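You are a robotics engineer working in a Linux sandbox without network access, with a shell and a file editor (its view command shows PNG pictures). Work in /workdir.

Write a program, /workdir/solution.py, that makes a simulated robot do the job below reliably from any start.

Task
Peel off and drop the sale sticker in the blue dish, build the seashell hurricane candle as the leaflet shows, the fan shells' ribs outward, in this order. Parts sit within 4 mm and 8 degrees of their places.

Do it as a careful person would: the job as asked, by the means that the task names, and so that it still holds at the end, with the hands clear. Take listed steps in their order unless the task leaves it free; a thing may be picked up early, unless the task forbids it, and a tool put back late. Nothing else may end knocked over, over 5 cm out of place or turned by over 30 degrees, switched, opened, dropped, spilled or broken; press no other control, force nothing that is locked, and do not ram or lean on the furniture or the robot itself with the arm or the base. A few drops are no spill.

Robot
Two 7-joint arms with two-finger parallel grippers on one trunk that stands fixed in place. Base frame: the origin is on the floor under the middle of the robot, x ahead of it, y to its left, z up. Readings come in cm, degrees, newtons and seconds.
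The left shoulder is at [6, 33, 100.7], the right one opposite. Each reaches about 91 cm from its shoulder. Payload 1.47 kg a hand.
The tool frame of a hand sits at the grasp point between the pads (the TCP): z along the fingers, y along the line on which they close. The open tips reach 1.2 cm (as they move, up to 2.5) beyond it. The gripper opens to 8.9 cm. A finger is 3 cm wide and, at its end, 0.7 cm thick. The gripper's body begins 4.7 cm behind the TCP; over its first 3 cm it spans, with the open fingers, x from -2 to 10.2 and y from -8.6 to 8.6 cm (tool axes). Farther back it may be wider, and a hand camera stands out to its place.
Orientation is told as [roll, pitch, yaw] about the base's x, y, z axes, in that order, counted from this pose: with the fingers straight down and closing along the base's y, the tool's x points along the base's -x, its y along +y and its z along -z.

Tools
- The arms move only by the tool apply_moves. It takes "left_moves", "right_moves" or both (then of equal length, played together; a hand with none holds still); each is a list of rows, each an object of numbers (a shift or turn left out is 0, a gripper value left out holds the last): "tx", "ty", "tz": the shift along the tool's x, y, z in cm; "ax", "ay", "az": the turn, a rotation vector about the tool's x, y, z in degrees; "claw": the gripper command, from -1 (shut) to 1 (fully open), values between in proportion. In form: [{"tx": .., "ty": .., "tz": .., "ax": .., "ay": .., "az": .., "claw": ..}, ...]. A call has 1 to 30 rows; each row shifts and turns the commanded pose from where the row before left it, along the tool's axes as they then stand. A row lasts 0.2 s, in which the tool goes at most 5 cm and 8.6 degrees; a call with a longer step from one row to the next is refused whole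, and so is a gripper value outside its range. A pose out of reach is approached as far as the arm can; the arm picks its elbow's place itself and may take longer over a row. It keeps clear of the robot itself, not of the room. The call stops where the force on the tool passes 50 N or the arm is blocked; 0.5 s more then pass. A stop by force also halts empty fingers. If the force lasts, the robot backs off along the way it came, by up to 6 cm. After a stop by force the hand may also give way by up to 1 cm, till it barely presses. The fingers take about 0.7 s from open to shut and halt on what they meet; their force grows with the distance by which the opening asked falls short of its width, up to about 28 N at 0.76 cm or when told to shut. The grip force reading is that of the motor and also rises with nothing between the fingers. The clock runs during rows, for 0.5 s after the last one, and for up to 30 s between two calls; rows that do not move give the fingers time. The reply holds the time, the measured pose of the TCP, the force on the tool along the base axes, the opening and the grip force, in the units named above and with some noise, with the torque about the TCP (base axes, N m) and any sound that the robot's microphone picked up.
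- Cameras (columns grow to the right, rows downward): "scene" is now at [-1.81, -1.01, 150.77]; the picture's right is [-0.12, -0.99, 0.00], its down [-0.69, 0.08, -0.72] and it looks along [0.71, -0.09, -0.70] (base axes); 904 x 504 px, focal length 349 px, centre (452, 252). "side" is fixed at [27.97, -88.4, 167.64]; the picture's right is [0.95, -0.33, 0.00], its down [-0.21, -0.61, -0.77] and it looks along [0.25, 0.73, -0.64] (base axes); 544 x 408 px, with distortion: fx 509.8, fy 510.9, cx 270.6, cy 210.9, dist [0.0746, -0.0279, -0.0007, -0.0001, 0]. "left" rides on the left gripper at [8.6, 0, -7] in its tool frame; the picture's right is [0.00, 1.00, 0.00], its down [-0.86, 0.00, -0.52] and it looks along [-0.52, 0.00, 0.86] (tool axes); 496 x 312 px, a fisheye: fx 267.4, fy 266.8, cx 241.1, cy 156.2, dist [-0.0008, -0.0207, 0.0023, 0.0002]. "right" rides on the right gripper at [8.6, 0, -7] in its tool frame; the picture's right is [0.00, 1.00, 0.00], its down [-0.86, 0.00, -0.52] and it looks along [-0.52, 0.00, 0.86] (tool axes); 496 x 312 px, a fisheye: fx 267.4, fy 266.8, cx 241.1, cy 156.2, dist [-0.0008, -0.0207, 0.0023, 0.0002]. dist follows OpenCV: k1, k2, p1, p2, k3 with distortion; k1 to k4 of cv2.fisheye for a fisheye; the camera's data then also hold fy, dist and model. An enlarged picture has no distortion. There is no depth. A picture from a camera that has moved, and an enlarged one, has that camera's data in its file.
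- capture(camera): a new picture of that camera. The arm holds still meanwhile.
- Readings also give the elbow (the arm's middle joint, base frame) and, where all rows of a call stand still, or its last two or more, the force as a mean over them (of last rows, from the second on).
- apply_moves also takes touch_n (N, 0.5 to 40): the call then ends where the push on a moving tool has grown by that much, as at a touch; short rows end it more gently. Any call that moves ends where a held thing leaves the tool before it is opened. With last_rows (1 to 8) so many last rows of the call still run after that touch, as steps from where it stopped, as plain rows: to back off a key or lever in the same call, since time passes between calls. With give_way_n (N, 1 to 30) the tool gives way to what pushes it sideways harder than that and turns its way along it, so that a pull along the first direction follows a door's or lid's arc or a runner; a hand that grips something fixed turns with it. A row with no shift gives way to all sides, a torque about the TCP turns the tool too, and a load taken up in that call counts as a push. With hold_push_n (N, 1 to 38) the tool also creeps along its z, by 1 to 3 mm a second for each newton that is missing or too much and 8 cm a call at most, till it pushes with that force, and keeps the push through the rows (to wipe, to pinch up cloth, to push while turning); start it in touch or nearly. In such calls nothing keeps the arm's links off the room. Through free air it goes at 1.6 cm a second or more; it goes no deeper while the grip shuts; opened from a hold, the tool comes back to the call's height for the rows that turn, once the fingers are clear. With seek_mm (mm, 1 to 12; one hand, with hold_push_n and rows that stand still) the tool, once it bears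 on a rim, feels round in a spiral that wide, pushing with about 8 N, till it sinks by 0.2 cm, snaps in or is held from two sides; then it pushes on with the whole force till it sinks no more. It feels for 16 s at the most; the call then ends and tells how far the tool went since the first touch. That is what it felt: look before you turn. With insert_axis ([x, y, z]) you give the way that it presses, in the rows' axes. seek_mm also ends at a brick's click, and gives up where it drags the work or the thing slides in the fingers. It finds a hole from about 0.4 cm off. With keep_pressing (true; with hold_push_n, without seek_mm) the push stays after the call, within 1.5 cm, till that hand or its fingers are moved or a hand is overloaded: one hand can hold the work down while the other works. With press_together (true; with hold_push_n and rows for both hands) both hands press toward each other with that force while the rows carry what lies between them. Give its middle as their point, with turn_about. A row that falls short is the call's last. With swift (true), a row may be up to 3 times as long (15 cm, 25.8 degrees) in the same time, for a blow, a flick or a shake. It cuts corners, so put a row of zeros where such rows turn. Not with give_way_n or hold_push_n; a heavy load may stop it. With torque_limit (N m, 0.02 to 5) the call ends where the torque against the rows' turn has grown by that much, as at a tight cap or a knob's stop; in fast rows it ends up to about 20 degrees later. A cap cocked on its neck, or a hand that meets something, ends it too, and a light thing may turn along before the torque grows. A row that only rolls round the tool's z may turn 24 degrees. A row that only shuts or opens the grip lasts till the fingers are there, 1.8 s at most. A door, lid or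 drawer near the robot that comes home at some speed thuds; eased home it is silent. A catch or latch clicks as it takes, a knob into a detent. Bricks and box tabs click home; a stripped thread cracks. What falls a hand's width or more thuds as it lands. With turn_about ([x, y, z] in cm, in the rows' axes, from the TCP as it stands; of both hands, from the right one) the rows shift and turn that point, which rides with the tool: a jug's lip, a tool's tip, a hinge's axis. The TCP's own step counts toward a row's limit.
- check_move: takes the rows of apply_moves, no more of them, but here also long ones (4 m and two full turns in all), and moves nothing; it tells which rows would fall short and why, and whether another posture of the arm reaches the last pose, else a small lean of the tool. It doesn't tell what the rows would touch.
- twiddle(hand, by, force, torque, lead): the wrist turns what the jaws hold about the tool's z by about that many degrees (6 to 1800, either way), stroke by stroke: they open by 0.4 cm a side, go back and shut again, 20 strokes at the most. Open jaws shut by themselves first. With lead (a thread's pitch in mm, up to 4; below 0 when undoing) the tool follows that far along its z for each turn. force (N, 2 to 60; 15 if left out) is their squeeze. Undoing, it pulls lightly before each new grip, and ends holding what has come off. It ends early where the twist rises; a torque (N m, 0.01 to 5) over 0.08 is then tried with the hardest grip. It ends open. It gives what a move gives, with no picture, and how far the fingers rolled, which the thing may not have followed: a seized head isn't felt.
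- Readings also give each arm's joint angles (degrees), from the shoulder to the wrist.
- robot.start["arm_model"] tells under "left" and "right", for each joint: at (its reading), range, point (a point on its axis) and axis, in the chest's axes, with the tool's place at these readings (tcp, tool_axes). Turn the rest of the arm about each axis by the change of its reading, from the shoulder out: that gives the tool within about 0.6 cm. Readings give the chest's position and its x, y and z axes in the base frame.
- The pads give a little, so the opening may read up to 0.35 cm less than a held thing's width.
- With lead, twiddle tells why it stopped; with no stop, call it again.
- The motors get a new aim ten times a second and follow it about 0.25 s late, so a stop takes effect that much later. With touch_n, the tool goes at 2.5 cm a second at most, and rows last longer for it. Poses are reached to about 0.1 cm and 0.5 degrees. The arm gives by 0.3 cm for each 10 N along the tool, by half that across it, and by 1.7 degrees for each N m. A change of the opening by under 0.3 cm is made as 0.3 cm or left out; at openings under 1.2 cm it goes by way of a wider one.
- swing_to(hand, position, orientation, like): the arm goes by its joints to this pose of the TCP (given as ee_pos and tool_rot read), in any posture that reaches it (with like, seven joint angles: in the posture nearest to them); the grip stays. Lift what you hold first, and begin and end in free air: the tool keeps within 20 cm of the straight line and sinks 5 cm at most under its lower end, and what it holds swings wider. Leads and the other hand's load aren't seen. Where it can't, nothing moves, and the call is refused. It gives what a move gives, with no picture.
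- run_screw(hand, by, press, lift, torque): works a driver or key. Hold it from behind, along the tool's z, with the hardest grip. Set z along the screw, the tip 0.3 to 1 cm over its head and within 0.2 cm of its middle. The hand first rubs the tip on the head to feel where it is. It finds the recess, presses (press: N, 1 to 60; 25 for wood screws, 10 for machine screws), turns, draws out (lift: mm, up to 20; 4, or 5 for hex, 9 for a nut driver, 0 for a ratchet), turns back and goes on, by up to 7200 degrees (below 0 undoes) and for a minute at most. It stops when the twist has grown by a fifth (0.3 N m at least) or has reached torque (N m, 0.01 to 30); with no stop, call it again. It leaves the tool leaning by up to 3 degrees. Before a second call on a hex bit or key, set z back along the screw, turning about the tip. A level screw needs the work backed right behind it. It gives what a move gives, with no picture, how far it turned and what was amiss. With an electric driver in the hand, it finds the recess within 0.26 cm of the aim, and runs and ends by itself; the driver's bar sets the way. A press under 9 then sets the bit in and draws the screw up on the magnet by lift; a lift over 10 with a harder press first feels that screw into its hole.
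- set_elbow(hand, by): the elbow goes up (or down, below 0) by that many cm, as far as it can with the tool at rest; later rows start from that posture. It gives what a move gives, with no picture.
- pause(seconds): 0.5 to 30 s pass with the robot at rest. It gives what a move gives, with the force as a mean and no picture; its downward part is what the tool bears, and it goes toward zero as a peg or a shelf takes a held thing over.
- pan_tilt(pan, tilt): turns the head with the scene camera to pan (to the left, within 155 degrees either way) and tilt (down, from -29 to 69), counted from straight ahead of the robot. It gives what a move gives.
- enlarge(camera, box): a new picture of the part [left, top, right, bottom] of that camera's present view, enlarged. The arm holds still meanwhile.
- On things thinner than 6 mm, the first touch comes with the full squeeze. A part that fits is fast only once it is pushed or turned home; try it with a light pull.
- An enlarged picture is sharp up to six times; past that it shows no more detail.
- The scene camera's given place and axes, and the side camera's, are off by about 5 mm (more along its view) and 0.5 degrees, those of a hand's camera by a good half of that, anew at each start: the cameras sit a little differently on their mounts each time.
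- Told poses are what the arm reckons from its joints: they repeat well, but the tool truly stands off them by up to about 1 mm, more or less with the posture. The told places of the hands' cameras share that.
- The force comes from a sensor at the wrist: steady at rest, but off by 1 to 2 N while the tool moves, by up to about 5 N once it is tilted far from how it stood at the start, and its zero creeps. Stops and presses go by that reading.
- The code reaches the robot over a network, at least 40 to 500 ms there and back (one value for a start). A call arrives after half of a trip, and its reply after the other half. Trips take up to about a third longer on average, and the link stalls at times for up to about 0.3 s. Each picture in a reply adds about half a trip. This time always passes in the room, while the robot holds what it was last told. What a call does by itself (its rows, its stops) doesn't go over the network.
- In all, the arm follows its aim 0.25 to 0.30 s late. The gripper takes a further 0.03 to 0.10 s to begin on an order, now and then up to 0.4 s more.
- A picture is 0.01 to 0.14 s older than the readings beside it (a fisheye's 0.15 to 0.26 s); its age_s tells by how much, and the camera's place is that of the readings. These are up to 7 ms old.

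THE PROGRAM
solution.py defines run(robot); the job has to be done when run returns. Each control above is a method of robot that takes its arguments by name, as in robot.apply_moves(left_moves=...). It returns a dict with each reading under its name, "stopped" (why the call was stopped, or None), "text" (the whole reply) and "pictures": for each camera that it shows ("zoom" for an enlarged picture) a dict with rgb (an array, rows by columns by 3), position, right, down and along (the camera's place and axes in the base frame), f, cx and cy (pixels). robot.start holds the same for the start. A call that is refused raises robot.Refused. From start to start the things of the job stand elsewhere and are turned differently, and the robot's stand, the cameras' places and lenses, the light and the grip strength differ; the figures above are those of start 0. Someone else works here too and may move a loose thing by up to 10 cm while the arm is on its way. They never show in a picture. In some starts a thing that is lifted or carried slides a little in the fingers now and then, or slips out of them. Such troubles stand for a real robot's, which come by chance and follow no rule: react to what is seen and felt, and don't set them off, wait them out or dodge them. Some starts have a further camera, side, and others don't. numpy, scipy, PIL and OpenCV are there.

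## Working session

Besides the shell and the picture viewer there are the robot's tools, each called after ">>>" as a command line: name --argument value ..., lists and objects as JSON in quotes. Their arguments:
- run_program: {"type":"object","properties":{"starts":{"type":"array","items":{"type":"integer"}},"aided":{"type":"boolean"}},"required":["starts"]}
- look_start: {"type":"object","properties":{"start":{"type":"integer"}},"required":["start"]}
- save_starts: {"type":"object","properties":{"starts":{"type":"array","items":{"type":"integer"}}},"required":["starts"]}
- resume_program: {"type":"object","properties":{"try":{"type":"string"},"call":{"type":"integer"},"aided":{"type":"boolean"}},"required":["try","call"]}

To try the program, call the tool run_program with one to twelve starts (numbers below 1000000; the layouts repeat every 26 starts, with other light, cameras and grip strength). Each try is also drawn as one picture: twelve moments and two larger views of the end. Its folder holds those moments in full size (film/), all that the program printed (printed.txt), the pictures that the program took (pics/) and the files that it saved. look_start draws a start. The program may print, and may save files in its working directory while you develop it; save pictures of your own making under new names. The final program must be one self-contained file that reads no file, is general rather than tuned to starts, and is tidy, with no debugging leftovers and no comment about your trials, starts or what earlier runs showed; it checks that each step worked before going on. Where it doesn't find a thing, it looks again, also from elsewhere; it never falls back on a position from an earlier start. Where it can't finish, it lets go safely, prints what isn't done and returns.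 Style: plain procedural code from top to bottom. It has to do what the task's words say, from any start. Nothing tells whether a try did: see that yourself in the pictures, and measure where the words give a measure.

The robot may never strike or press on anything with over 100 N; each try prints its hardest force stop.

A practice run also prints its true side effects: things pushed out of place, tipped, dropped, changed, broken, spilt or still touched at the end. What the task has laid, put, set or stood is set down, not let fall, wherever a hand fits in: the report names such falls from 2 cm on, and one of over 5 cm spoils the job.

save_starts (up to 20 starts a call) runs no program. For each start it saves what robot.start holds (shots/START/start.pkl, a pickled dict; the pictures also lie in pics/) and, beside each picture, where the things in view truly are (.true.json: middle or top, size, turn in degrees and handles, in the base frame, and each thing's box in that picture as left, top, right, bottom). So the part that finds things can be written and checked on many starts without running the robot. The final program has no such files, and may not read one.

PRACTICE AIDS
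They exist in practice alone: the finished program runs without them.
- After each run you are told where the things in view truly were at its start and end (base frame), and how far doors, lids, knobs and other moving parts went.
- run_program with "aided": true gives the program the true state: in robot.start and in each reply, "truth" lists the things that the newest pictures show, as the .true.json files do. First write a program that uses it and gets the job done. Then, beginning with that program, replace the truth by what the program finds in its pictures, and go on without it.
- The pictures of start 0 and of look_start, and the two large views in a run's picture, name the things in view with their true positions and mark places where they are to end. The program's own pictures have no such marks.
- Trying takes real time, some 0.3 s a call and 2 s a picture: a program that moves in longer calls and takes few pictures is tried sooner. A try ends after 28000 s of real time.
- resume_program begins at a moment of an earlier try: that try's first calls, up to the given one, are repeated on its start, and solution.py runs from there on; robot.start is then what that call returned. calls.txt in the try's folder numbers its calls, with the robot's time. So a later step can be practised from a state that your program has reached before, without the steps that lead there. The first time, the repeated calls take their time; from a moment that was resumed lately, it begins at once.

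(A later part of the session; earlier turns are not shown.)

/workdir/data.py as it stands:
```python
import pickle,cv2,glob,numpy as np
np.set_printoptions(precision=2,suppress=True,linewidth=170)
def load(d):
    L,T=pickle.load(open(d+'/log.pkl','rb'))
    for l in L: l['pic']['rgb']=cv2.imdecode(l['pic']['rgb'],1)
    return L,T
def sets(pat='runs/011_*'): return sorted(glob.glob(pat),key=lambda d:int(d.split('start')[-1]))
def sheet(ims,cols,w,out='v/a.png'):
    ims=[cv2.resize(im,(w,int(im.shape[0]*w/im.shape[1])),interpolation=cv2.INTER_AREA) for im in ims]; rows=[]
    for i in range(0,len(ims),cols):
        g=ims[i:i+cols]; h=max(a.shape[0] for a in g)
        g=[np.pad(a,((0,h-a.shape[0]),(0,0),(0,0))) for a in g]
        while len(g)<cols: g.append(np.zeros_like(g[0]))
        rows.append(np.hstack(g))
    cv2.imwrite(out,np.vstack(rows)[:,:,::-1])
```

```bash
cd /workdir; cat ex3.py; cat ex4.py; cat tab.txt | head -60; ls runs; ls shots/0 shots/0/pics
```

```text
def run(robot):
    init(robot)
    go('left',[28,42,120],ori(90)); go('right',[28,-42,120],ori(-90)); look(); T0=S['T']
    g=np.array(things('small glass')[0]['centre']); na=things('small glass')[0]['yaw']+270; n=dirv(na)
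    dish=np.array(things('dish')[0]['centre'])
    R=ori(na+180,15); tip=np.r_[g[:2],96.2]; p=tip-R[:,2]*ext(5.6)
    go('right',p+[0,0,10],R,w=7.5); show('right','hover'); print('truth in move' ,'truth' in S['r'])
    go('right',p,R,touch_n=5); show('right','down')
    jaw('right',0); show('right','grip')
    go('right',p+[0,0,12]); show('right','lift')
    G=np.array([44,-6,106.]); Rg=ori(-90,15+15)
    go('right',G-Rg[:,2]*ext(5.6),Rg,settle=2); show('right','at peel')
    Q=Rg@R.T; tab=G+Q@(n*3.2+[0,0,92.2+7.9-96.2]); print('tab',tab)
    zoom('scene',tab,9); print(brief(things('small glass')[0]),brief(things('sticker')[0]))
    Rl=ori(180,0,30); print(Rl[:,2])
    pl=tab-Rl[:,2]*(2.5-1.2)
    go('left',pl-Rl[:,2]*10,Rl,w=2.2); show('left','pre')
    go('left',pl-Rl[:,2]*3,Rl,settle=2); show('left','pre2'); zoom('left',tab,4)
    go('left',pl,Rl,settle=2,touch_n=4); show('left','at tab'); zoom('scene',tab,9); zoom('left',tab,4)
    jaw('left',0); show('left','pinch'); zoom('scene',tab,6)
    out=Q@n; dn=-Q@UP
    for k,(a,b) in enumerate(((1.0,.6),(1.8,1.8),(2.6,2.8),(3.4,3.8),(4.6,4.4),(7,4.4))):
        go('left',pl+out*a+dn*b,Rl,step=.3,settle=3); show('left','peel%d'%k); zoom('scene',tab+[0,2,-2],6); print(brief(things('small glass')[0]),[brief(t) for t in things('sticker')])
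    go('left',pl+[0,12,0]); 
    Rd=ori(180); go('left',dish+[0,0,14],Rd,settle=2); zoom('scene',dish+[0,0,6],9)
    go('left',dish+[0,0,7.5],Rd,settle=2);zoom('scene',dish+[0,0,3],6); jaw('left',4); show('left','open'); go('left',dish+[0,0,14],settle=2);zoom('scene',dish+[0,0,4],9); print([brief(t) for t in things('sticker')])
    go('right',p+[0,0,10],R); go('right',p+[0,0,1],R); go('right',p-[0,0,.5],R,touch_n=4,step=.3); show('right','set')
    jaw('right',7.5); go('right',p+[0,0,10]); go('right',[28,-42,120],ori(-90))
    bed=np.array(things('wax bed',T0)[0]['centre'])
    fans=sorted([np.array(t['centre']) for t in things('fan shell',T0)],key=lambda c:c[1])
    for k,(f,sa,err) in enumerate(zip(fans,(180,90,0,270),((0,0),(.1,0),(0,.2),(.2,-.2)))):
        best=min(((max(abs(reach('left',f,ori(a))[1]),abs(reach('left',bed,ori(a+sa-180))[1])),a) for a in(0,180)))
        a=best[1]; R=ori(a); p=np.r_[f[:2],92.2+2.6+2.5]
        go('left',p+[0,0,8],R,w=2.4); go('left',p,R,touch_n=5); show('left','fan down'); jaw('left',0); show('left','grip')
        go('left',p+[0,0,2],step=.5); go('left',p+[0,0,7]); zoom('left',pose('left')[0]-[0,0,3.5],3); print(brief(near('fan shell',p+[0,0,4])))
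        q=bed+dirv(sa)*4.55+[err[0],err[1],0]; q[2]=p[2]+1.2; Rq=ori(a+sa-180)
        go('left',q+[0,0,5],Rq); go('left',q+[0,0,1.7],Rq,settle=2); show('left','hover'); zoom('left',q-[0,0,3],5); print(q,brief(near('fan shell',q)))
        zoom('scene',q-[0,0,3],4)
        go('left',q-[0,0,.3],Rq,step=.2,touch_n=3); show('left','ins')
        if pose('left')[0][2]>q[2]+.4:
            rows('left',[{'tx':0}]*5,hold_push_n=6,seek_mm=4); show('left','seek')
        jaw('left',2.2); go('left',q+[0,0,6]); look(); print(brief(near('fan shell',q)),brief(things('wax bed')[0]))
def cur(name,p): return brief(near(name,p,S['r']['truth']))
def run(robot):
    init(robot); look(); T0=S['T']
    bed=np.array(things('wax bed',T0)[0]['centre'])
    fans=sorted([np.array(t['centre']) for t in things('fan shell',T0)],key=lambda c:c[1])
    for k,(f,sa,err) in enumerate(zip(fans,(180,90,0,270),((0,0),(.1,0),(0,.2),(.2,-.2)))):
        best=min(((max(abs(reach('left',f,ori(a))[1]),abs(reach('left',bed,ori(a+sa-180))[1])),a) for a in(90,270)))
        a=best[1]; R=ori(a); p=np.r_[f[:2],92.2+2.5+2.5]
        go('left',p+[0,0,7],R,w=2.4); go('left',p+[0,0,2.5],R);go('left',p,R,touch_n=5); show('left','fan down'); jaw('left',0); show('left','grip')
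        go('left',p+[0,0,2],step=.5); go('left',p+[0,0,7],settle=1); zoom('left',pose('left')[0]-[0,0,3.5],3); print(pose('left')[0],cur('fan shell',p+[0,0,4]))
        q=bed+dirv(sa)*4.55+[err[0],err[1],0]; q[2]=p[2]+1.2; Rq=ori(a+sa-180)
        go('left',q+[0,0,5],Rq); go('left',q+[0,0,1.7],Rq,settle=2); show('left','hover'); zoom('left',q-[0,0,3],5); print(q,cur('fan shell',q))
        zoom('scene',q-[0,0,3],4)
        go('left',q-[0,0,.3],Rq,step=.2,touch_n=3); show('left','ins');print(cur('fan shell',q))
        if pose('left')[0][2]>q[2]+.4:
            rows('left',[{'tx':0}]*5,hold_push_n=6,seek_mm=4); show('left','seek');print(cur('fan shell',q))
        jaw('left',2.2); go('left',q+[0,0,6]); print(cur('fan shell',q),cur('wax bed',q))
    sp=sorted([np.array(t['centre']) for t in things('spiral',T0)],key=lambda c:c[0])
    for k,(f,sa,err,h) in enumerate(zip(sp,(45,135,225,315),((0,0),(.1,0),(0,.2),(.2,-.2)),(2.2,2.2,1.8,2.4))):
        R=ori(-90); p=np.r_[f[:2],f[2]-2.8+h+2.5]
        go('left',p+[0,0,8],R,w=3.4); go('left',p+[0,0,3.8],R);go('left',p,R,touch_n=5); show('left','sp down'); jaw('left',0); show('left','grip'); print(cur('spiral',p))
        go('left',p+[0,0,2],step=.5); go('left',p+[0,0,10],settle=1); zoom('left',pose('left')[0]-[0,0,3.5],3); print(pose('left')[0],cur('spiral',p+[0,0,7]))
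        q=bed+dirv(sa)*4.55+[err[0],err[1],0]; q[2]=93.4+h+2.5
        Rq=ori(min((sa+90,sa-90),key=lambda a:abs(reach('left',q,ori(a))[1])))
        go('left',q+[0,0,7],Rq); go('left',q+[0,0,1.7],Rq,settle=2); show('left','hover'); zoom('left',q-[0,0,3],5); print(q,cur('spiral',q))
        zoom('scene',q-[0,0,3],4)
        go('left',q-[0,0,.3],Rq,step=.2,touch_n=3); show('left','ins');print(cur('spiral',q))
        if pose('left')[0][2]>q[2]+.4:
            rows('left',[{'tx':0}]*5,hold_push_n=6,seek_mm=4); show('left','seek');print(cur('spiral',q))
        jaw('left',2.8); go('left',q+[0,0,6]); print(cur('spiral',q),cur('wax bed',q))
    go('left',[35,30,115],ori(-30))
    g=np.array(things('small glass',T0)[0]['centre']); R=ori(90); p=np.r_[g[:2],98.4-1.5+ext(5.6)]
    go('right',p+[0,0,8],R,w=7); go('right',p,R,touch_n=5); jaw('right',0); show('right','glass'); go('right',p+[0,0,8],settle=1); zoom('right',p+[0,0,3],5)
    q=np.r_[bed[:2],p[2]+1.2]; go('right',q+[0,0,7]); go('right',q+[0,0,1.7],settle=2); zoom('right',q-[0,0,6],7); zoom('scene',q-[0,0,5],6); print(cur('small glass',q))
    go('right',q-[0,0,.3],step=.2,touch_n=3); show('right','ins'); print(cur('small glass',q))
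    if pose('right')[0][2]>q[2]+.4:
        rows('right',[{'tx':0}]*5,hold_push_n=6,seek_mm=4); show('right','seek');print(cur('small glass',q))
    jaw('right',6.4); go('right',q+[0,0,8]); go('right',[35,-30,115],ori(30))
    c=np.array(things('candle',T0)[0]['centre']); R=ori(-90); p=np.r_[c[:2],99.7-1.3+ext(4.5)]
    go('left',p+[0,0,6],R,w=6); go('left',p,R,touch_n=5); jaw('left',4.3); show('left','candle'); go('left',p+[0,0,8.5],settle=1); zoom('left',p+[0,0,3],5)
    q=np.r_[bed[:2],p[2]+1.2+.6]; go('left',q+[0,0,6.5],settle=2); zoom('left',q-[0,0,2],7); zoom('scene',q-[0,0,2],6); print(cur('candle',q))
    go('left',q-[0,0,.6],step=.4,touch_n=3); show('left','ins'); print(cur('candle',q))
    jaw('left',5.5); go('left',q+[0,0,5]); go('left',[30,40,118],ori(0))
    ch=np.array(things('chimney',T0)[0]['centre']); print(things('chimney',T0))
    zoom('scene',ch,10)
    axis=np.array([0,-np.sin(np.radians(8)),np.cos(np.radians(8))]); Q=rv([8,0,0])
    R=Q@ori(90); p=ch+axis*6+np.array([-6.25,0,0])
    go('right',p+axis*6,R,w=3,settle=2); zoom('right',ch+axis*5,10); go('right',p,R,touch_n=4); show('right','chim down'); jaw('right',0); show('right','grip'); print(cur('chimney',p))
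    go('right',p+[0,0,3],step=.5); go('right',p+[0,0,11],ori(90),settle=2); show('right','up');print(cur('chimney',p)); zoom('right',ch+[0,0,11],10)
    q=np.r_[bed[:2]+[-6.25,0],93.4+12]; go('right',q+[0,0,10],settle=2); show('right','over'); print(cur('chimney',q));zoom('scene',bed+[0,0,12],13)
    go('right',q+[0,0,6],step=.5,touch_n=3,settle=2); zoom('scene',bed+[0,0,8],11)
    go('right',q-[0,0,.6],step=.5,touch_n=3); show('right','ins'); print(cur('chimney',q)); jaw('right',1.5); go('right',q+[0,0,5]); go('right',[28,-42,120],ori(0)); zoom('scene',bed+[0,0,5],9)
== 0 ['scene', 'right', 'left', 'side'] [0.0, 0.01, 100.69] [-6.9, 44.2] [34.77, 18.0, 120.81] [36.09, -15.4, 119.65]
   blue dish              [45.6, 27.4, 93.1] [8.4, 8.2, 1.9] yaw 4.0 tilt 24 [90.4, 95.7]
   brown spiral shell     [50.7, 19.4, 95.0] [2.1, 2.0, 5.6] yaw -113.0 tilt 0 [92.2, 97.8]
   brown spiral shell     [51.8, 14.0, 95.0] [2.1, 2.0, 5.6] yaw -135.0 tilt 0 [92.2, 97.8]
   brown spiral shell     [54.6, 29.1, 93.8] [2.1, 2.0, 5.6] yaw -178.0 tilt 0 [91.0, 96.6]
   brown spiral shell     [68.1, 13.8, 93.8] [2.1, 2.0, 5.6] yaw -176.0 tilt 0 [91.0, 96.6]
   glass chimney          [60.5, -40.7, 97.8] [12.8, 12.8, 12.0] yaw -64.0 tilt 8 [90.8, 104.8]
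   pink fan shell         [61.2, 6.7, 94.4] [3.7, 1.0, 4.4] yaw -90.0 tilt 0 [92.2, 96.6]
   pink fan shell         [61.2, 12.3, 94.4] [3.7, 1.0, 4.4] yaw -90.0 tilt 0 [92.2, 96.6]
   pink fan shell         [61.2, 17.9, 94.4] [3.7, 1.0, 4.4] yaw -90.0 tilt 0 [92.2, 96.6]
   pink fan shell         [61.2, 23.5, 94.4] [3.7, 1.0, 4.4] yaw -90.0 tilt 0 [92.2, 96.6]
   project board          [53.8, -6.0, 92.1] [66.0, 22.6, 2.2] yaw -90.0 tilt 0 [91.0, 93.2]
   sale sticker           [42.2, -21.3, 97.9] [1.8, 4.6, 0.6] yaw -132.0 tilt 90 [95.6, 100.2]
   small glass            [44.4, -23.3, 95.3] [5.6, 5.6, 6.2] yaw -132.0 tilt 0 [92.2, 98.4]
   tall orange candle     [46.8, 8.0, 95.9] [4.5, 4.5, 7.5] yaw -90.0 tilt 0 [92.2, 99.7]
   wax bed                [53.8, -6.0, 93.4] [15.0, 15.0, 2.4] yaw -90.0 tilt 0 [92.2, 94.6]
   wax pouring pitcher    [54.0, 42.0, 99.1] [14.4, 9.9, 12.6] yaw -130.0 tilt 0 [92.8, 105.4]
== 1 ['scene', 'right', 'left', 'side'] [-0.01, 0.0, 100.69] [0.2, 46.2] [33.55, 20.17, 120.93] [37.85, -10.08, 121.99]
   blue dish              [42.4, 27.0, 93.2] [8.4, 8.2, 1.9] yaw -89.0 tilt 0 [92.2, 94.1]
   brown spiral shell     [50.6, 19.2, 95.0] [2.1, 2.0, 5.6] yaw -89.0 tilt 0 [92.2, 97.8]
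   brown spiral shell     [50.7, 13.6, 95.0] [2.1, 2.0, 5.6] yaw -89.0 tilt 0 [92.2, 97.8]
   brown spiral shell     [59.8, 29.0, 95.0] [2.1, 2.0, 5.6] yaw 175.0 tilt 0 [92.2, 97.8]
   brown spiral shell     [61.6, 21.9, 93.8] [2.1, 2.0, 5.6] yaw -68.0 tilt 0 [91.0, 96.6]
   glass chimney          [53.1, -24.6, 98.2] [12.8, 12.8, 12.0] yaw -89.0 tilt 0 [92.2, 104.2]
   pink fan shell         [56.4, 24.8, 94.4] [3.7, 1.0, 4.4] yaw -89.0 tilt 0 [92.2, 96.6]
   pink fan shell         [56.4, 30.4, 94.4] [3.7, 1.0, 4.4] yaw -89.0 tilt 0 [92.2, 96.6]
   pink fan shell         [56.5, 13.6, 94.4] [3.7, 1.0, 4.4] yaw -89.0 tilt 0 [92.2, 96.6]
   pink fan shell         [56.5, 19.2, 94.4] [3.7, 1.0, 4.4] yaw -89.0 tilt 0 [92.2, 96.6]
   project board          [49.3, 0.9, 92.1] [66.0, 22.6, 2.2] yaw -89.0 tilt 0 [91.0, 93.2]
   sale sticker           [38.8, -25.7, 97.9] [1.8, 4.6, 0.6] yaw -36.0 tilt 90 [95.6, 100.2]
   small glass            [40.6, -23.2, 95.3] [5.6, 5.6, 6.2] yaw -36.0 tilt 0 [92.2, 98.4]
   tall orange candle     [43.8, 15.9, 95.9] [4.5, 4.5, 7.5] yaw 164.0 tilt 0 [92.2, 99.7]
   wax bed                [49.3, 0.9, 93.4] [15.0, 15.0, 2.4] yaw -89.0 tilt 0 [92.2, 94.6]
   wax pouring pitcher    [49.0, 47.0, 99.1] [14.4, 9.9, 12.6] yaw -130.0 tilt 0 [92.8, 105.4]
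== 2 ['scene', 'right', 'left', 'side'] [-0.01, 0.01, 100.69] [-13.6, 45.5] [38.02, 9.61, 121.74] [34.07, -19.4, 123.14]
   blue dish              [47.2, 19.9, 93.2] [8.4, 8.2, 1.9] yaw -13.0 tilt 0 [92.2, 94.1]
   brown spiral shell     [48.2, 10.0, 95.0] [2.1, 2.0, 5.6] yaw 109.0 tilt 0 [92.2, 97.8]
   brown spiral shell     [55.3, 12.9, 95.0] [2.1, 2.0, 5.6] yaw -90.0 tilt 0 [92.2, 97.8]
   brown spiral shell     [57.9, 23.5, 93.8] [2.1, 2.0, 5.6] yaw 39.0 tilt 0 [91.0, 96.6]
   brown spiral shell     [60.5, -24.9, 95.0] [2.1, 2.0, 5.6] yaw -5.0 tilt 0 [92.2, 97.8]
   glass chimney          [52.6, -38.1, 98.2] [12.8, 12.8, 12.0] yaw 51.0 tilt 0 [92.2, 104.2]
   pink fan shell         [61.2, 1.7, 94.4] [3.7, 1.0, 4.4] yaw -90.0 tilt 0 [92.2, 96.6]
   pink fan shell         [61.2, 7.3, 94.4] [3.7, 1.0, 4.4] yaw -90.0 tilt 0 [92.2, 96.6]
   pink fan shell         [61.2, 12.9, 94.4] [3.7, 1.0, 4.4] yaw -90.0 tilt 0 [92.2, 96.6]
   pink fan shell         [61.2, 18.5, 94.4] [3.7, 1.0, 4.4] yaw -90.0 tilt 0 [92.2, 96.6]
   project board          [53.8, -11.0, 92.1] [66.0, 22.6, 2.2] yaw -90.0 tilt 0 [91.0, 93.2]
   sale sticker           [45.3, -24.8, 97.9] [1.8, 4.6, 0.6] yaw -90.0 tilt 90 [95.6, 100.2]
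   small glass            [48.3, -24.8, 95.3] [5.6, 5.6, 6.2] yaw -90.0 tilt 0 [92.2, 98.4]
   tall orange candle     [44.4, 4.5, 95.9] [4.5, 4.5, 7.5] yaw 79.0 tilt 0 [92.2, 99.7]
   wax bed                [53.8, -11.0, 93.4] [15.0, 15.0, 2.4] yaw -90.0 tilt 0 [92.2, 94.6]
   wax pouring pitcher    [54.0, 37.0, 99.1] [14.4, 9.9, 12.6] yaw -130.0 tilt 0 [92.8, 105.4]
== 3 ['scene', 'right', 'left', 'side'] [0.01, -0.0, 100.68] [-6.5, 44.1] [36.23, 14.76, 120.42] [33.76, -19.88, 126.88]
   blue dish              [45.5, 20.5, 93.2] [8.4, 8.2, 1.9] yaw -63.0 tilt 0 [92.2, 94.1]
   brown spiral shell     [51.9, 9.4, 95.0] [2.1, 2.0, 5.6] yaw -25.0 tilt 0 [92.2, 97.8]
   brown spiral shell     [58.7, 29.9, 93.8] [2.1, 2.0, 5.6] yaw -63.0 tilt 0 [91.0, 96.6]
   brown spiral shell     [66.1, 12.3, 93.8] [2.1, 2.0, 5.6] yaw 83.0 tilt 0 [91.0, 96.6]
   brown spiral shell     [71.2, 12.2, 93.8] [2.1, 2.0, 5.6] yaw -36.0 tilt 0 [91.0, 96.6]
   glass chimney          [60.1, -39.0, 97.9] [12.8, 12.8, 12.0] yaw 1.0 tilt 9 [90.7, 105.2]
   pink fan shell         [61.2, 6.7, 94.4] [3.7, 1.0, 4.4] yaw -90.0 tilt 0 [92.2, 96.6]
   pink fan shell         [61.2, 12.3, 94.4] [3.7, 1.0, 4.4] yaw -90.0 tilt 0 [92.2, 96.6]
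002_start1
004_start0
005_start0
006_start0
007_start0
008_start0
009_start0
010_start0
011_start11
011_start12
011_start13
011_start16
011_start8
011_start9
shots/0:
pics
start.pkl

shots/0/pics:
000_left.json
000_left.png
000_left.true.json
000_right.json
000_right.png
000_right.true.json
000_scene.json
000_scene.png
000_scene.true.json
000_side.json
000_side.png
000_side.true.json
```

View /workdir/start0/pics/000_scene.png

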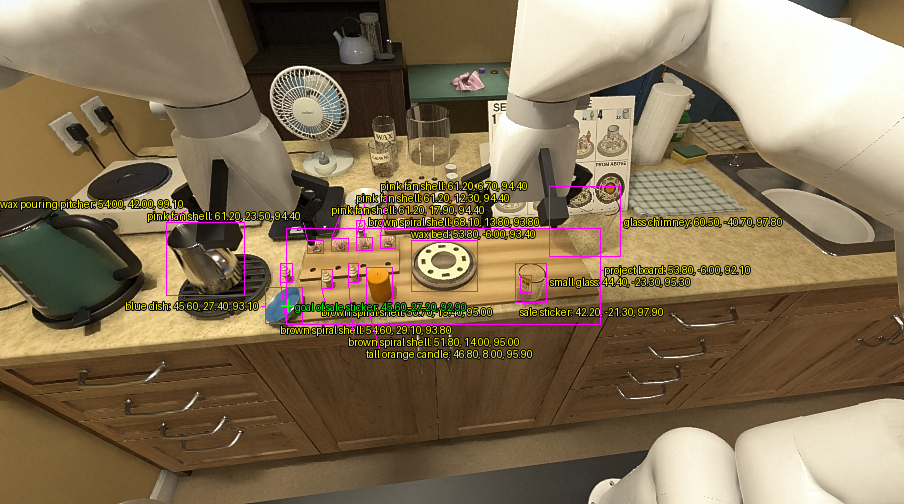

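```bash
cd /workdir; cat > t1.py <<'E'
from data import *
ims=[]
for d in sets():
    L,T=load(d)
    for l in L:
        if l['tag'] in('sleft','sright'): ims.append(l['pic']['rgb'])
sheet(ims[:8],2,904,'v/a.png')
print([ (l['tag'],l['hand']) for l in L])
print({k:v for k,v in L[0]['pic'].items() if k!='rgb'})
print({k:v for k,v in L[1]['pic'].items() if k!='rgb'})
print({k:v for k,v in L[4]['pic'].items() if k!='rgb'})
print({k:v for k,v in L[5]['pic'].items() if k!='rgb'})
E
python3 t1.py
```

```text
[('scene', 'scene'), ('sbed', 'scene'), ('sleft', 'scene'), ('sright', 'scene'), ('bed', 'right'), ('fingers', 'right'), ('bed', 'right'), ('fingers', 'right'), ('glass', 'right'), ('glass', 'right'), ('chimney', 'right'), ('bed', 'left'), ('fingers', 'left'), ('bed', 'left'), ('fingers', 'left'), ('region', 'left'), ('region', 'left'), ('fans', 'left'), ('spiral', 'left'), ('spiral', 'left'), ('spiral', 'left'), ('spiral', 'left'), ('spiral', 'left'), ('spiral', 'left'), ('spiral', 'left'), ('spiral', 'left'), ('candle', 'left')]
{'position': array([ -1.95,  -0.93, 150.52]), 'right': array([-0.11, -0.99,  0.  ]), 'down': array([-0.71,  0.08, -0.7 ]), 'along': array([ 0.69, -0.08, -0.72]), 'f': 305.8, 'cx': 452.0, 'cy': 252.0, 'age_s': 0.025}
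{'position': array([ -1.95,  -0.93, 150.52]), 'right': array([-0.11, -0.99,  0.  ]), 'down': array([-0.71,  0.08, -0.7 ]), 'along': array([ 0.69, -0.08, -0.72]), 'f': 2229.5, 'cx': 488.5, 'cy': 270.2, 'age_s': 0.038}
{'position': array([ 41.88,  -2.71, 114.91]), 'right': array([ 0.27,  0.96, -0.01]), 'down': array([ 0.83, -0.23,  0.52]), 'along': array([ 0.49, -0.14, -0.86]), 'f': 672.3, 'cx': 243.6, 'cy': 243.8, 'age_s': 0.184}
{'position': array([ 41.88,  -2.72, 114.91]), 'right': array([ 0.27,  0.96, -0.01]), 'down': array([ 0.83, -0.23,  0.52]), 'along': array([ 0.49, -0.14, -0.86]), 'f': 267.4, 'cx': 241.1, 'cy': 156.2, 'fy': 266.8, 'dist': array([-0.  , -0.02,  0.  ,  0.  ]), 'model': 'fisheye', 'age_s': 0.197}
```

View /workdir/v/a.png

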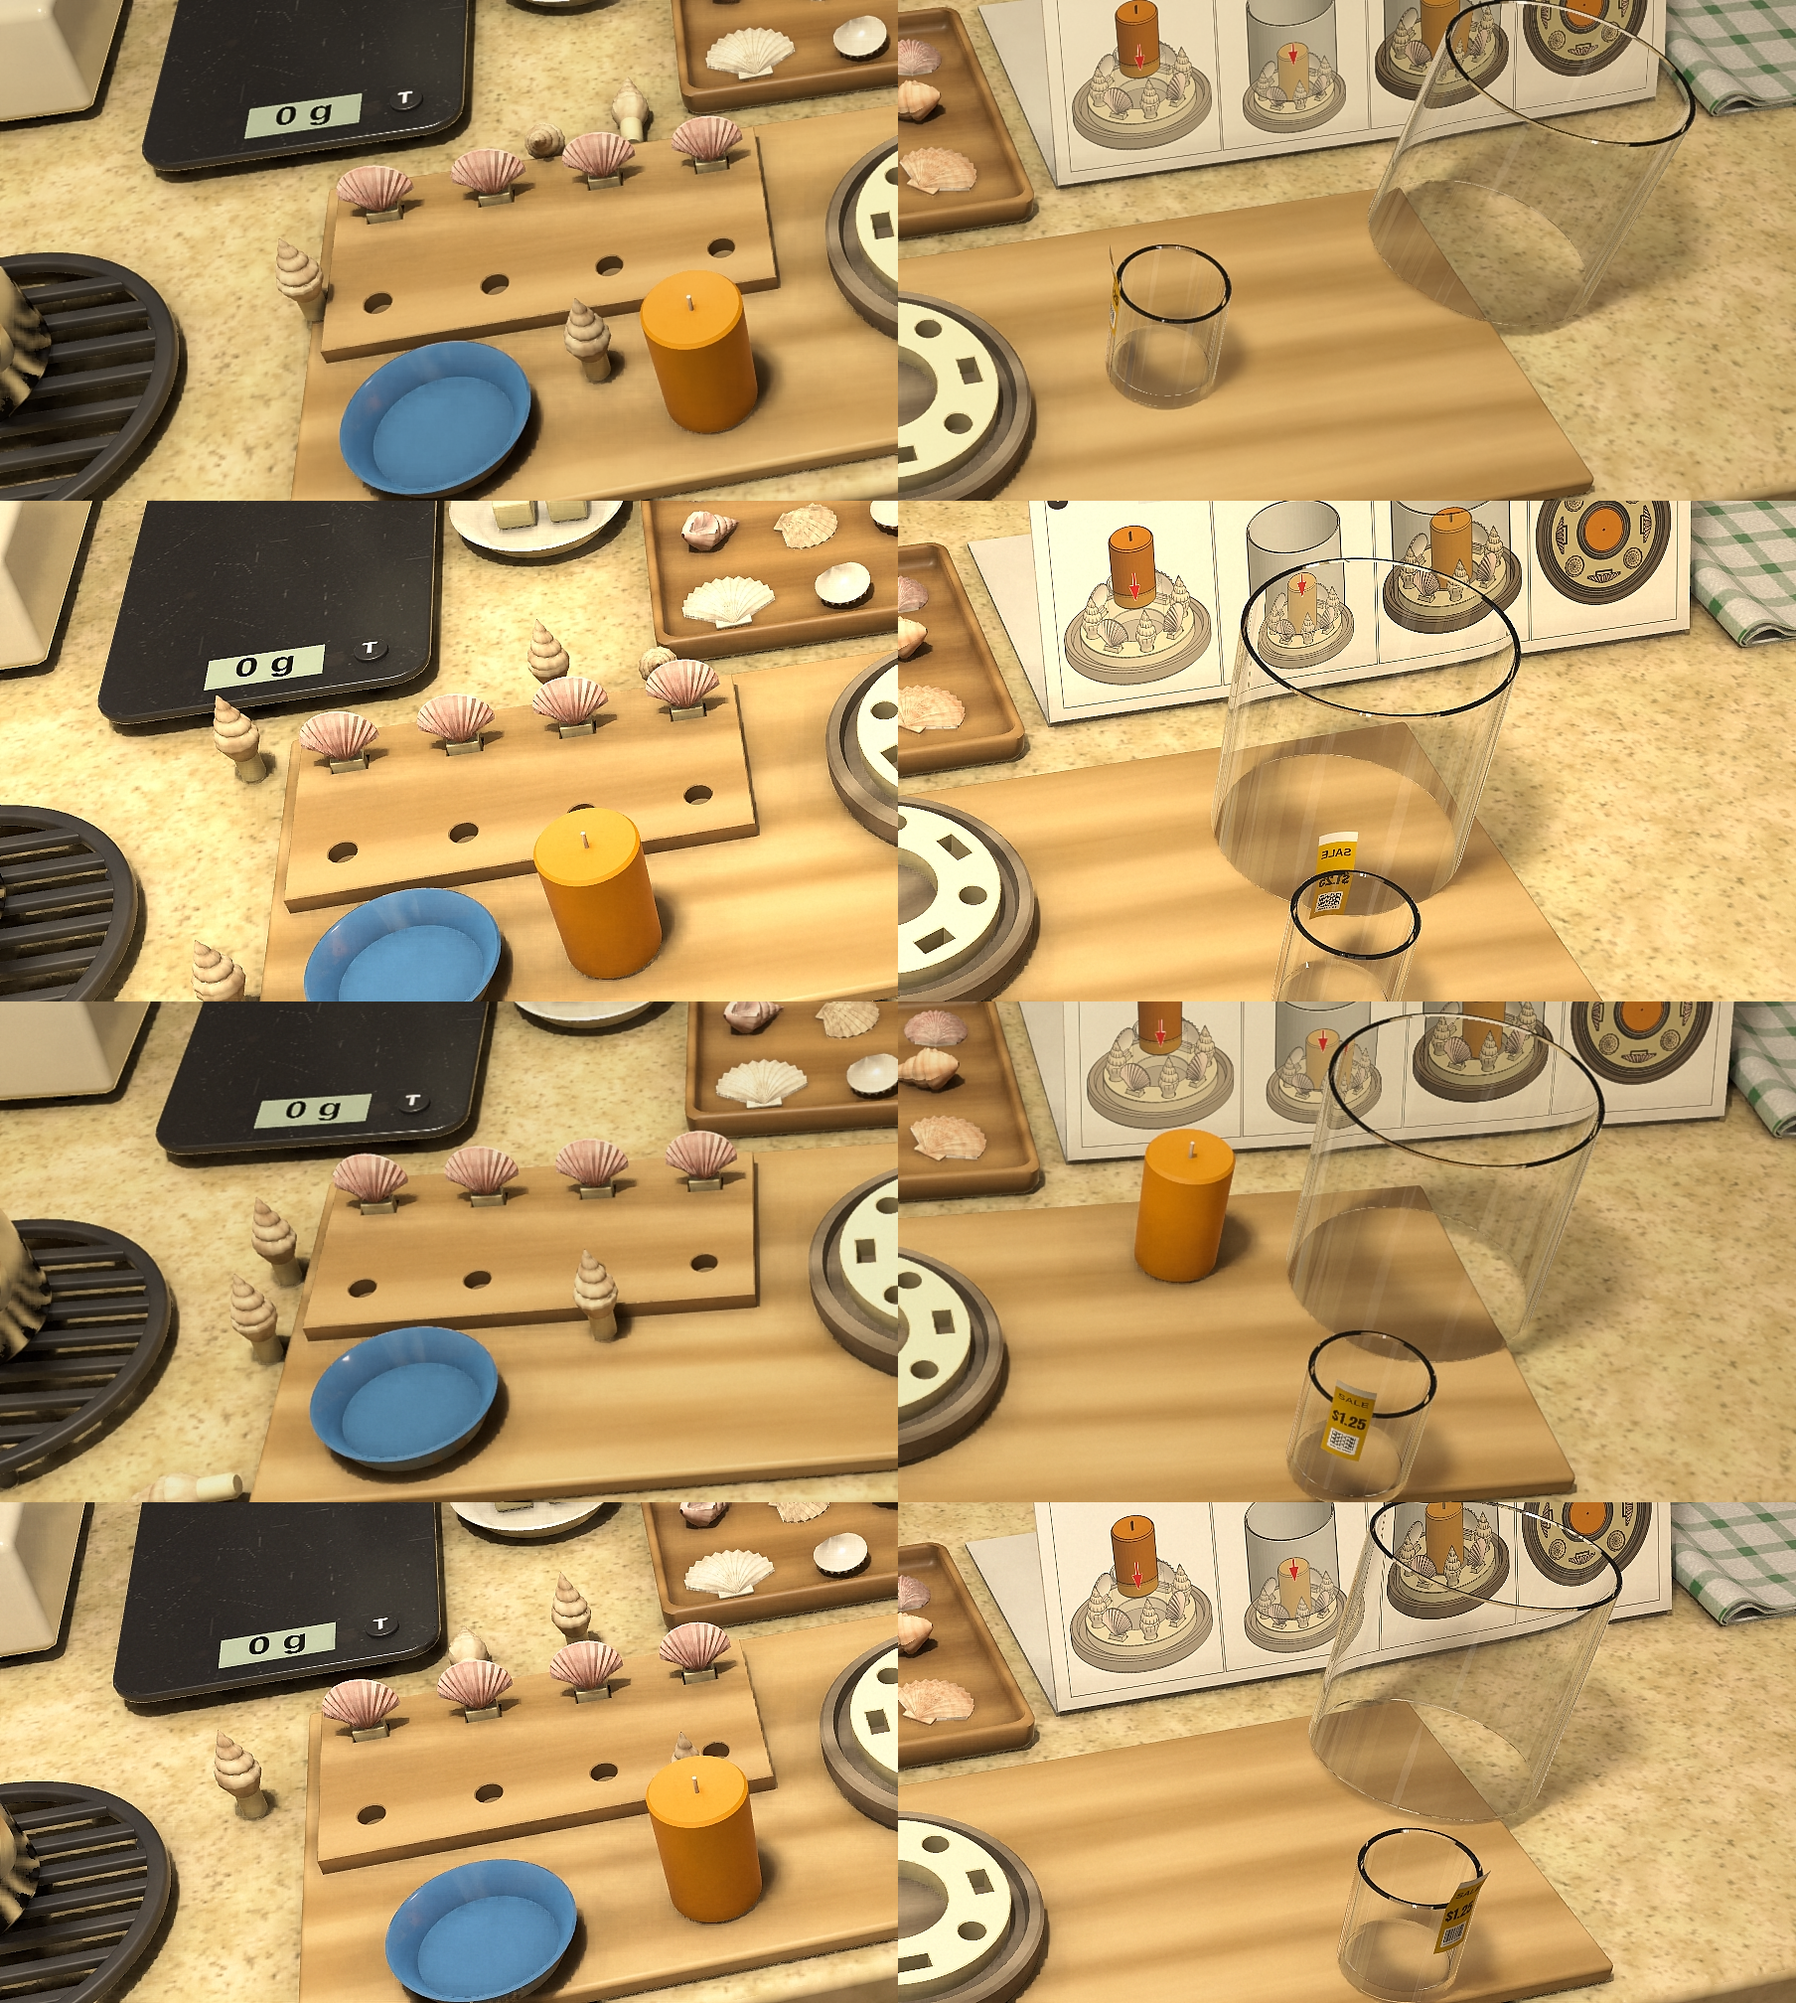

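```bash
cd /workdir; cat > t1.py <<'E'
from data import *
ims=[]
for d in sets()[:3]:
    L,T=load(d)
    for l in L:
        if l['tag'] in('spiral','region'): ims.append(l['pic']['rgb'])
sheet(ims[:30],5,380,'v/a.png')
E
python3 t1.py
```

```text
(no output)
```

View /workdir/v/a.png

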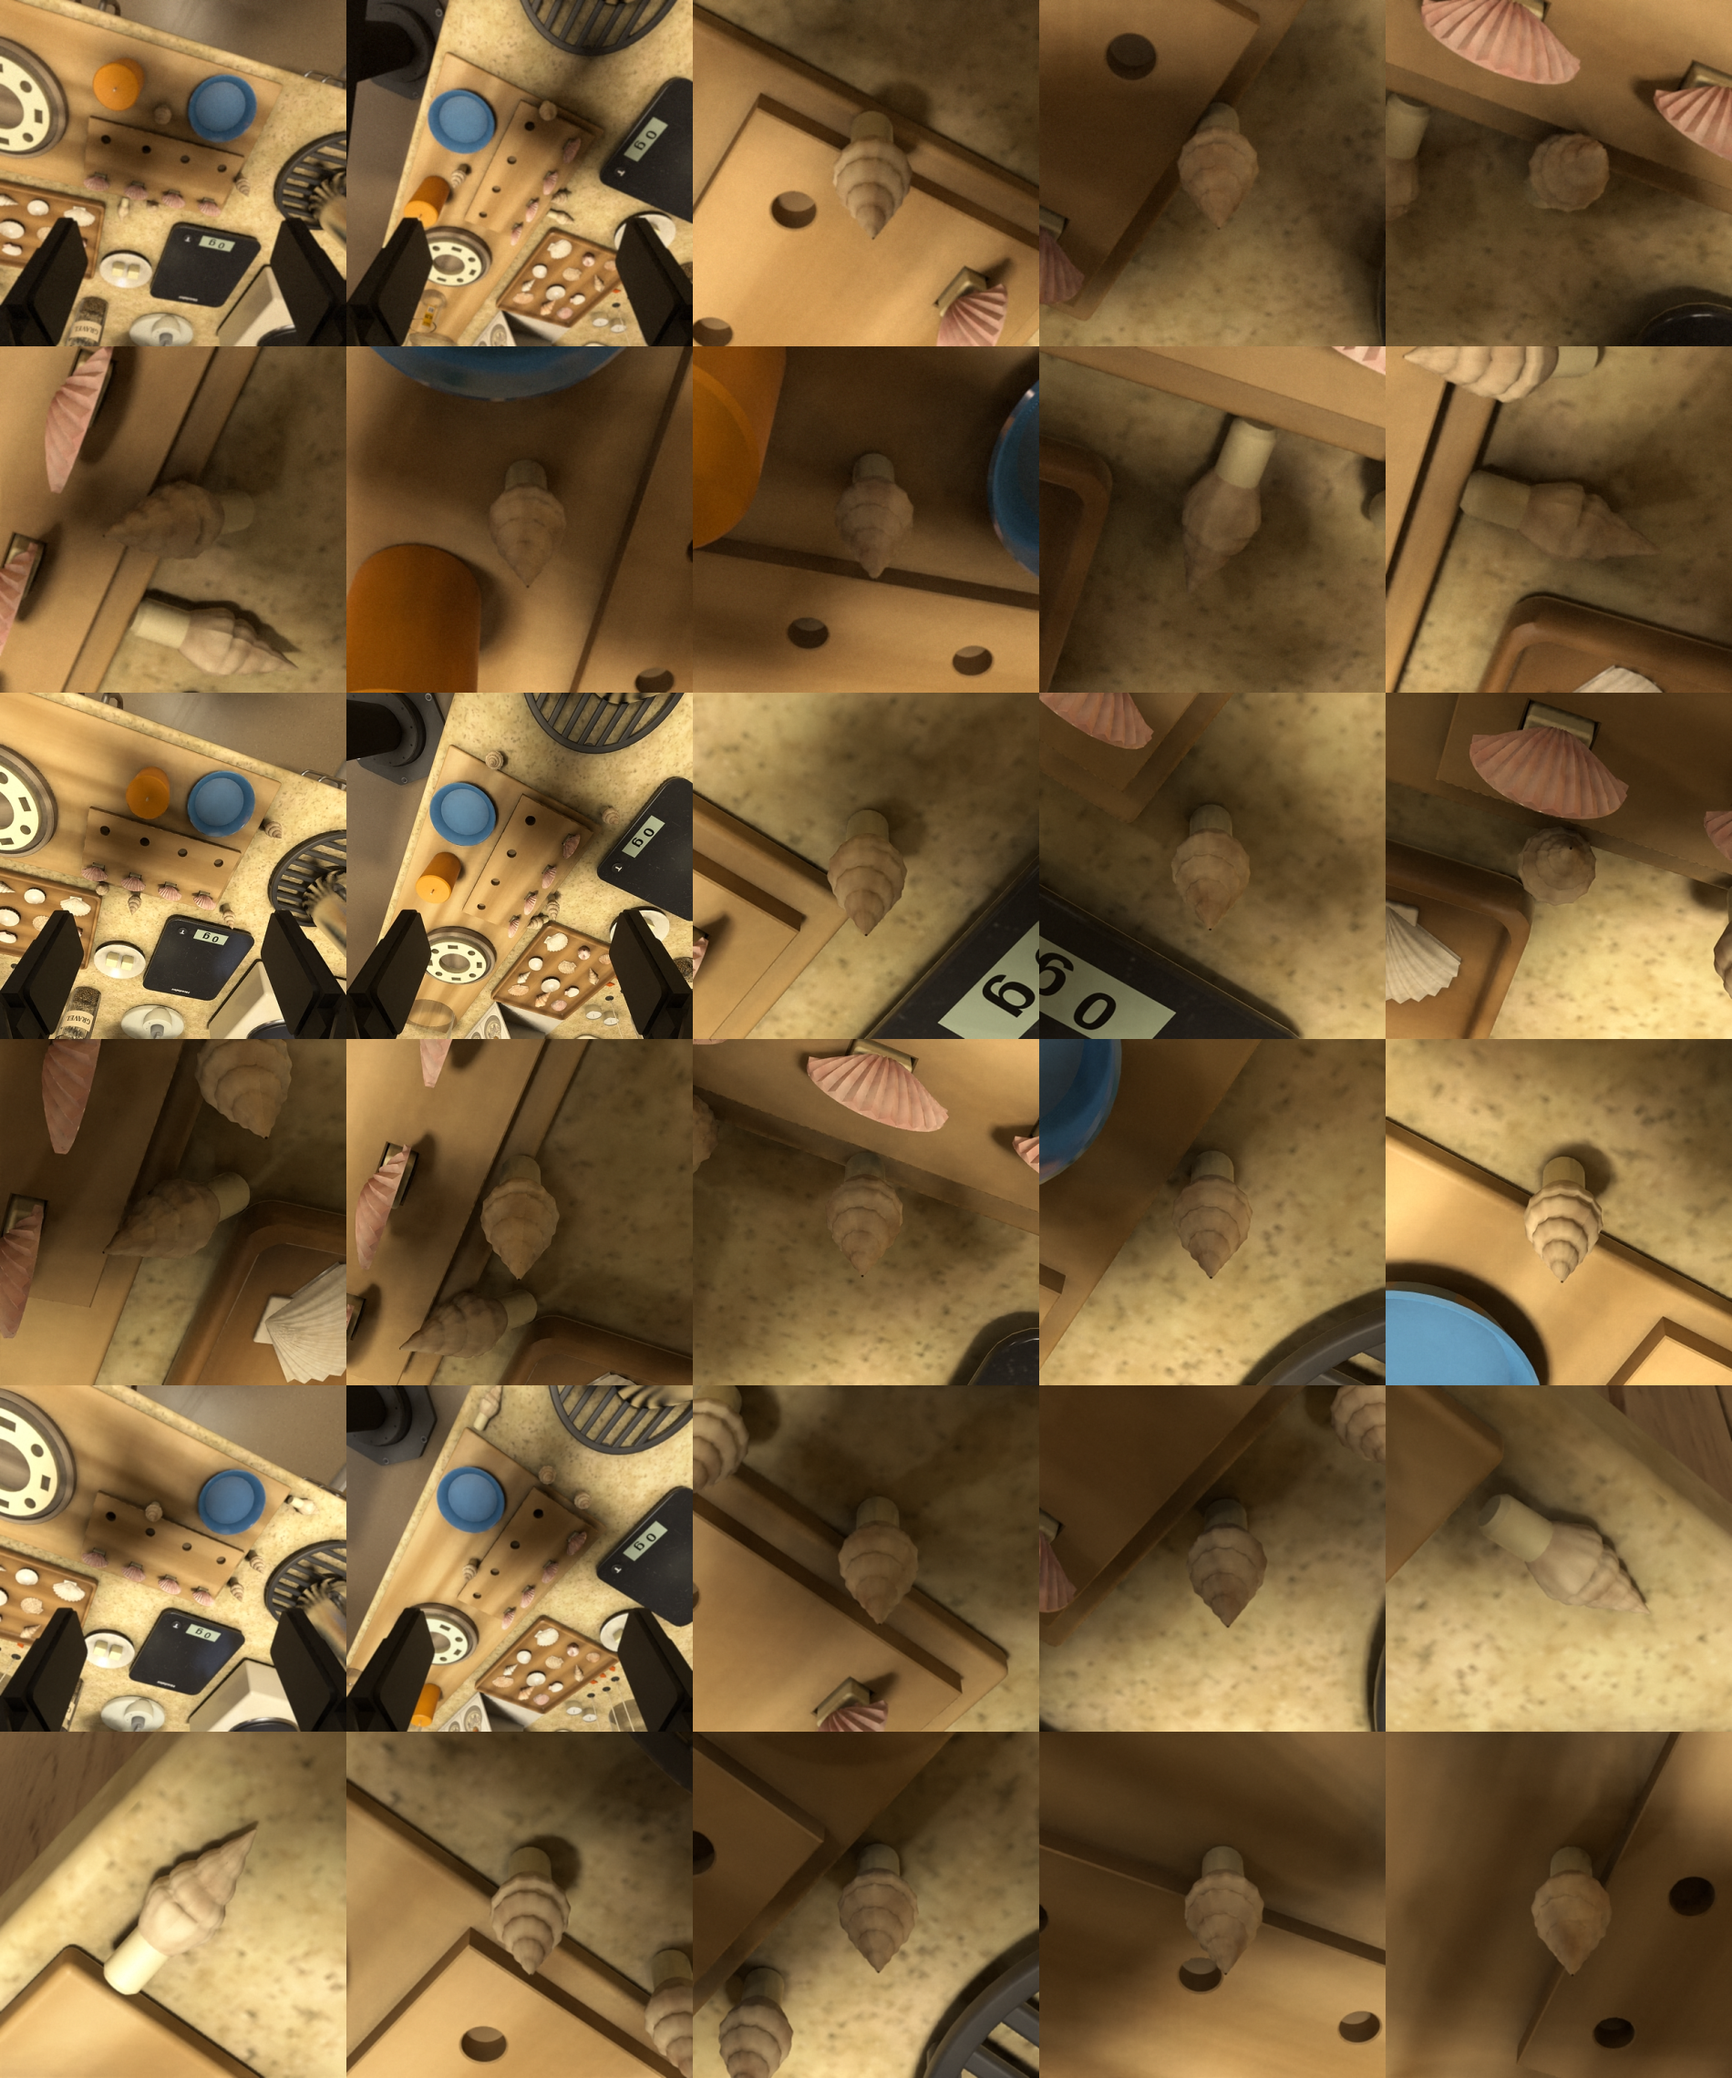

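```bash
cd /workdir; cat > t1.py <<'E'
from data import *
ims=[]
def chroma(rgb,s=1.5):
    g=cv2.GaussianBlur(rgb.astype('float32'),(0,0),s)+2
    l=np.log(g)
    a=l[...,0]-l[...,1]; b=l[...,1]-l[...,2]
    return a,b
for d in sets()[:6]:
    L,T=load(d)
    k=0
    for l in L:
        if l['tag']=='sleft' or (l['tag']=='region') or (l['tag']=='spiral' and k<2):
            k+=l['tag']=='spiral'
            a,b=chroma(l['pic']['rgb'])
            im=np.dstack([(a-.05)/.45,np.zeros_like(a)+.5,1-(b-.2)/.7]).clip(0,1)
            im=(im*255).astype('uint8')
            if l['tag']=='sleft': im=im[:,200:704]
            ims.append(im)
sheet(ims[:30],5,340,'v/a.png')
E
python3 t1.py
```

```text
(no output)
```

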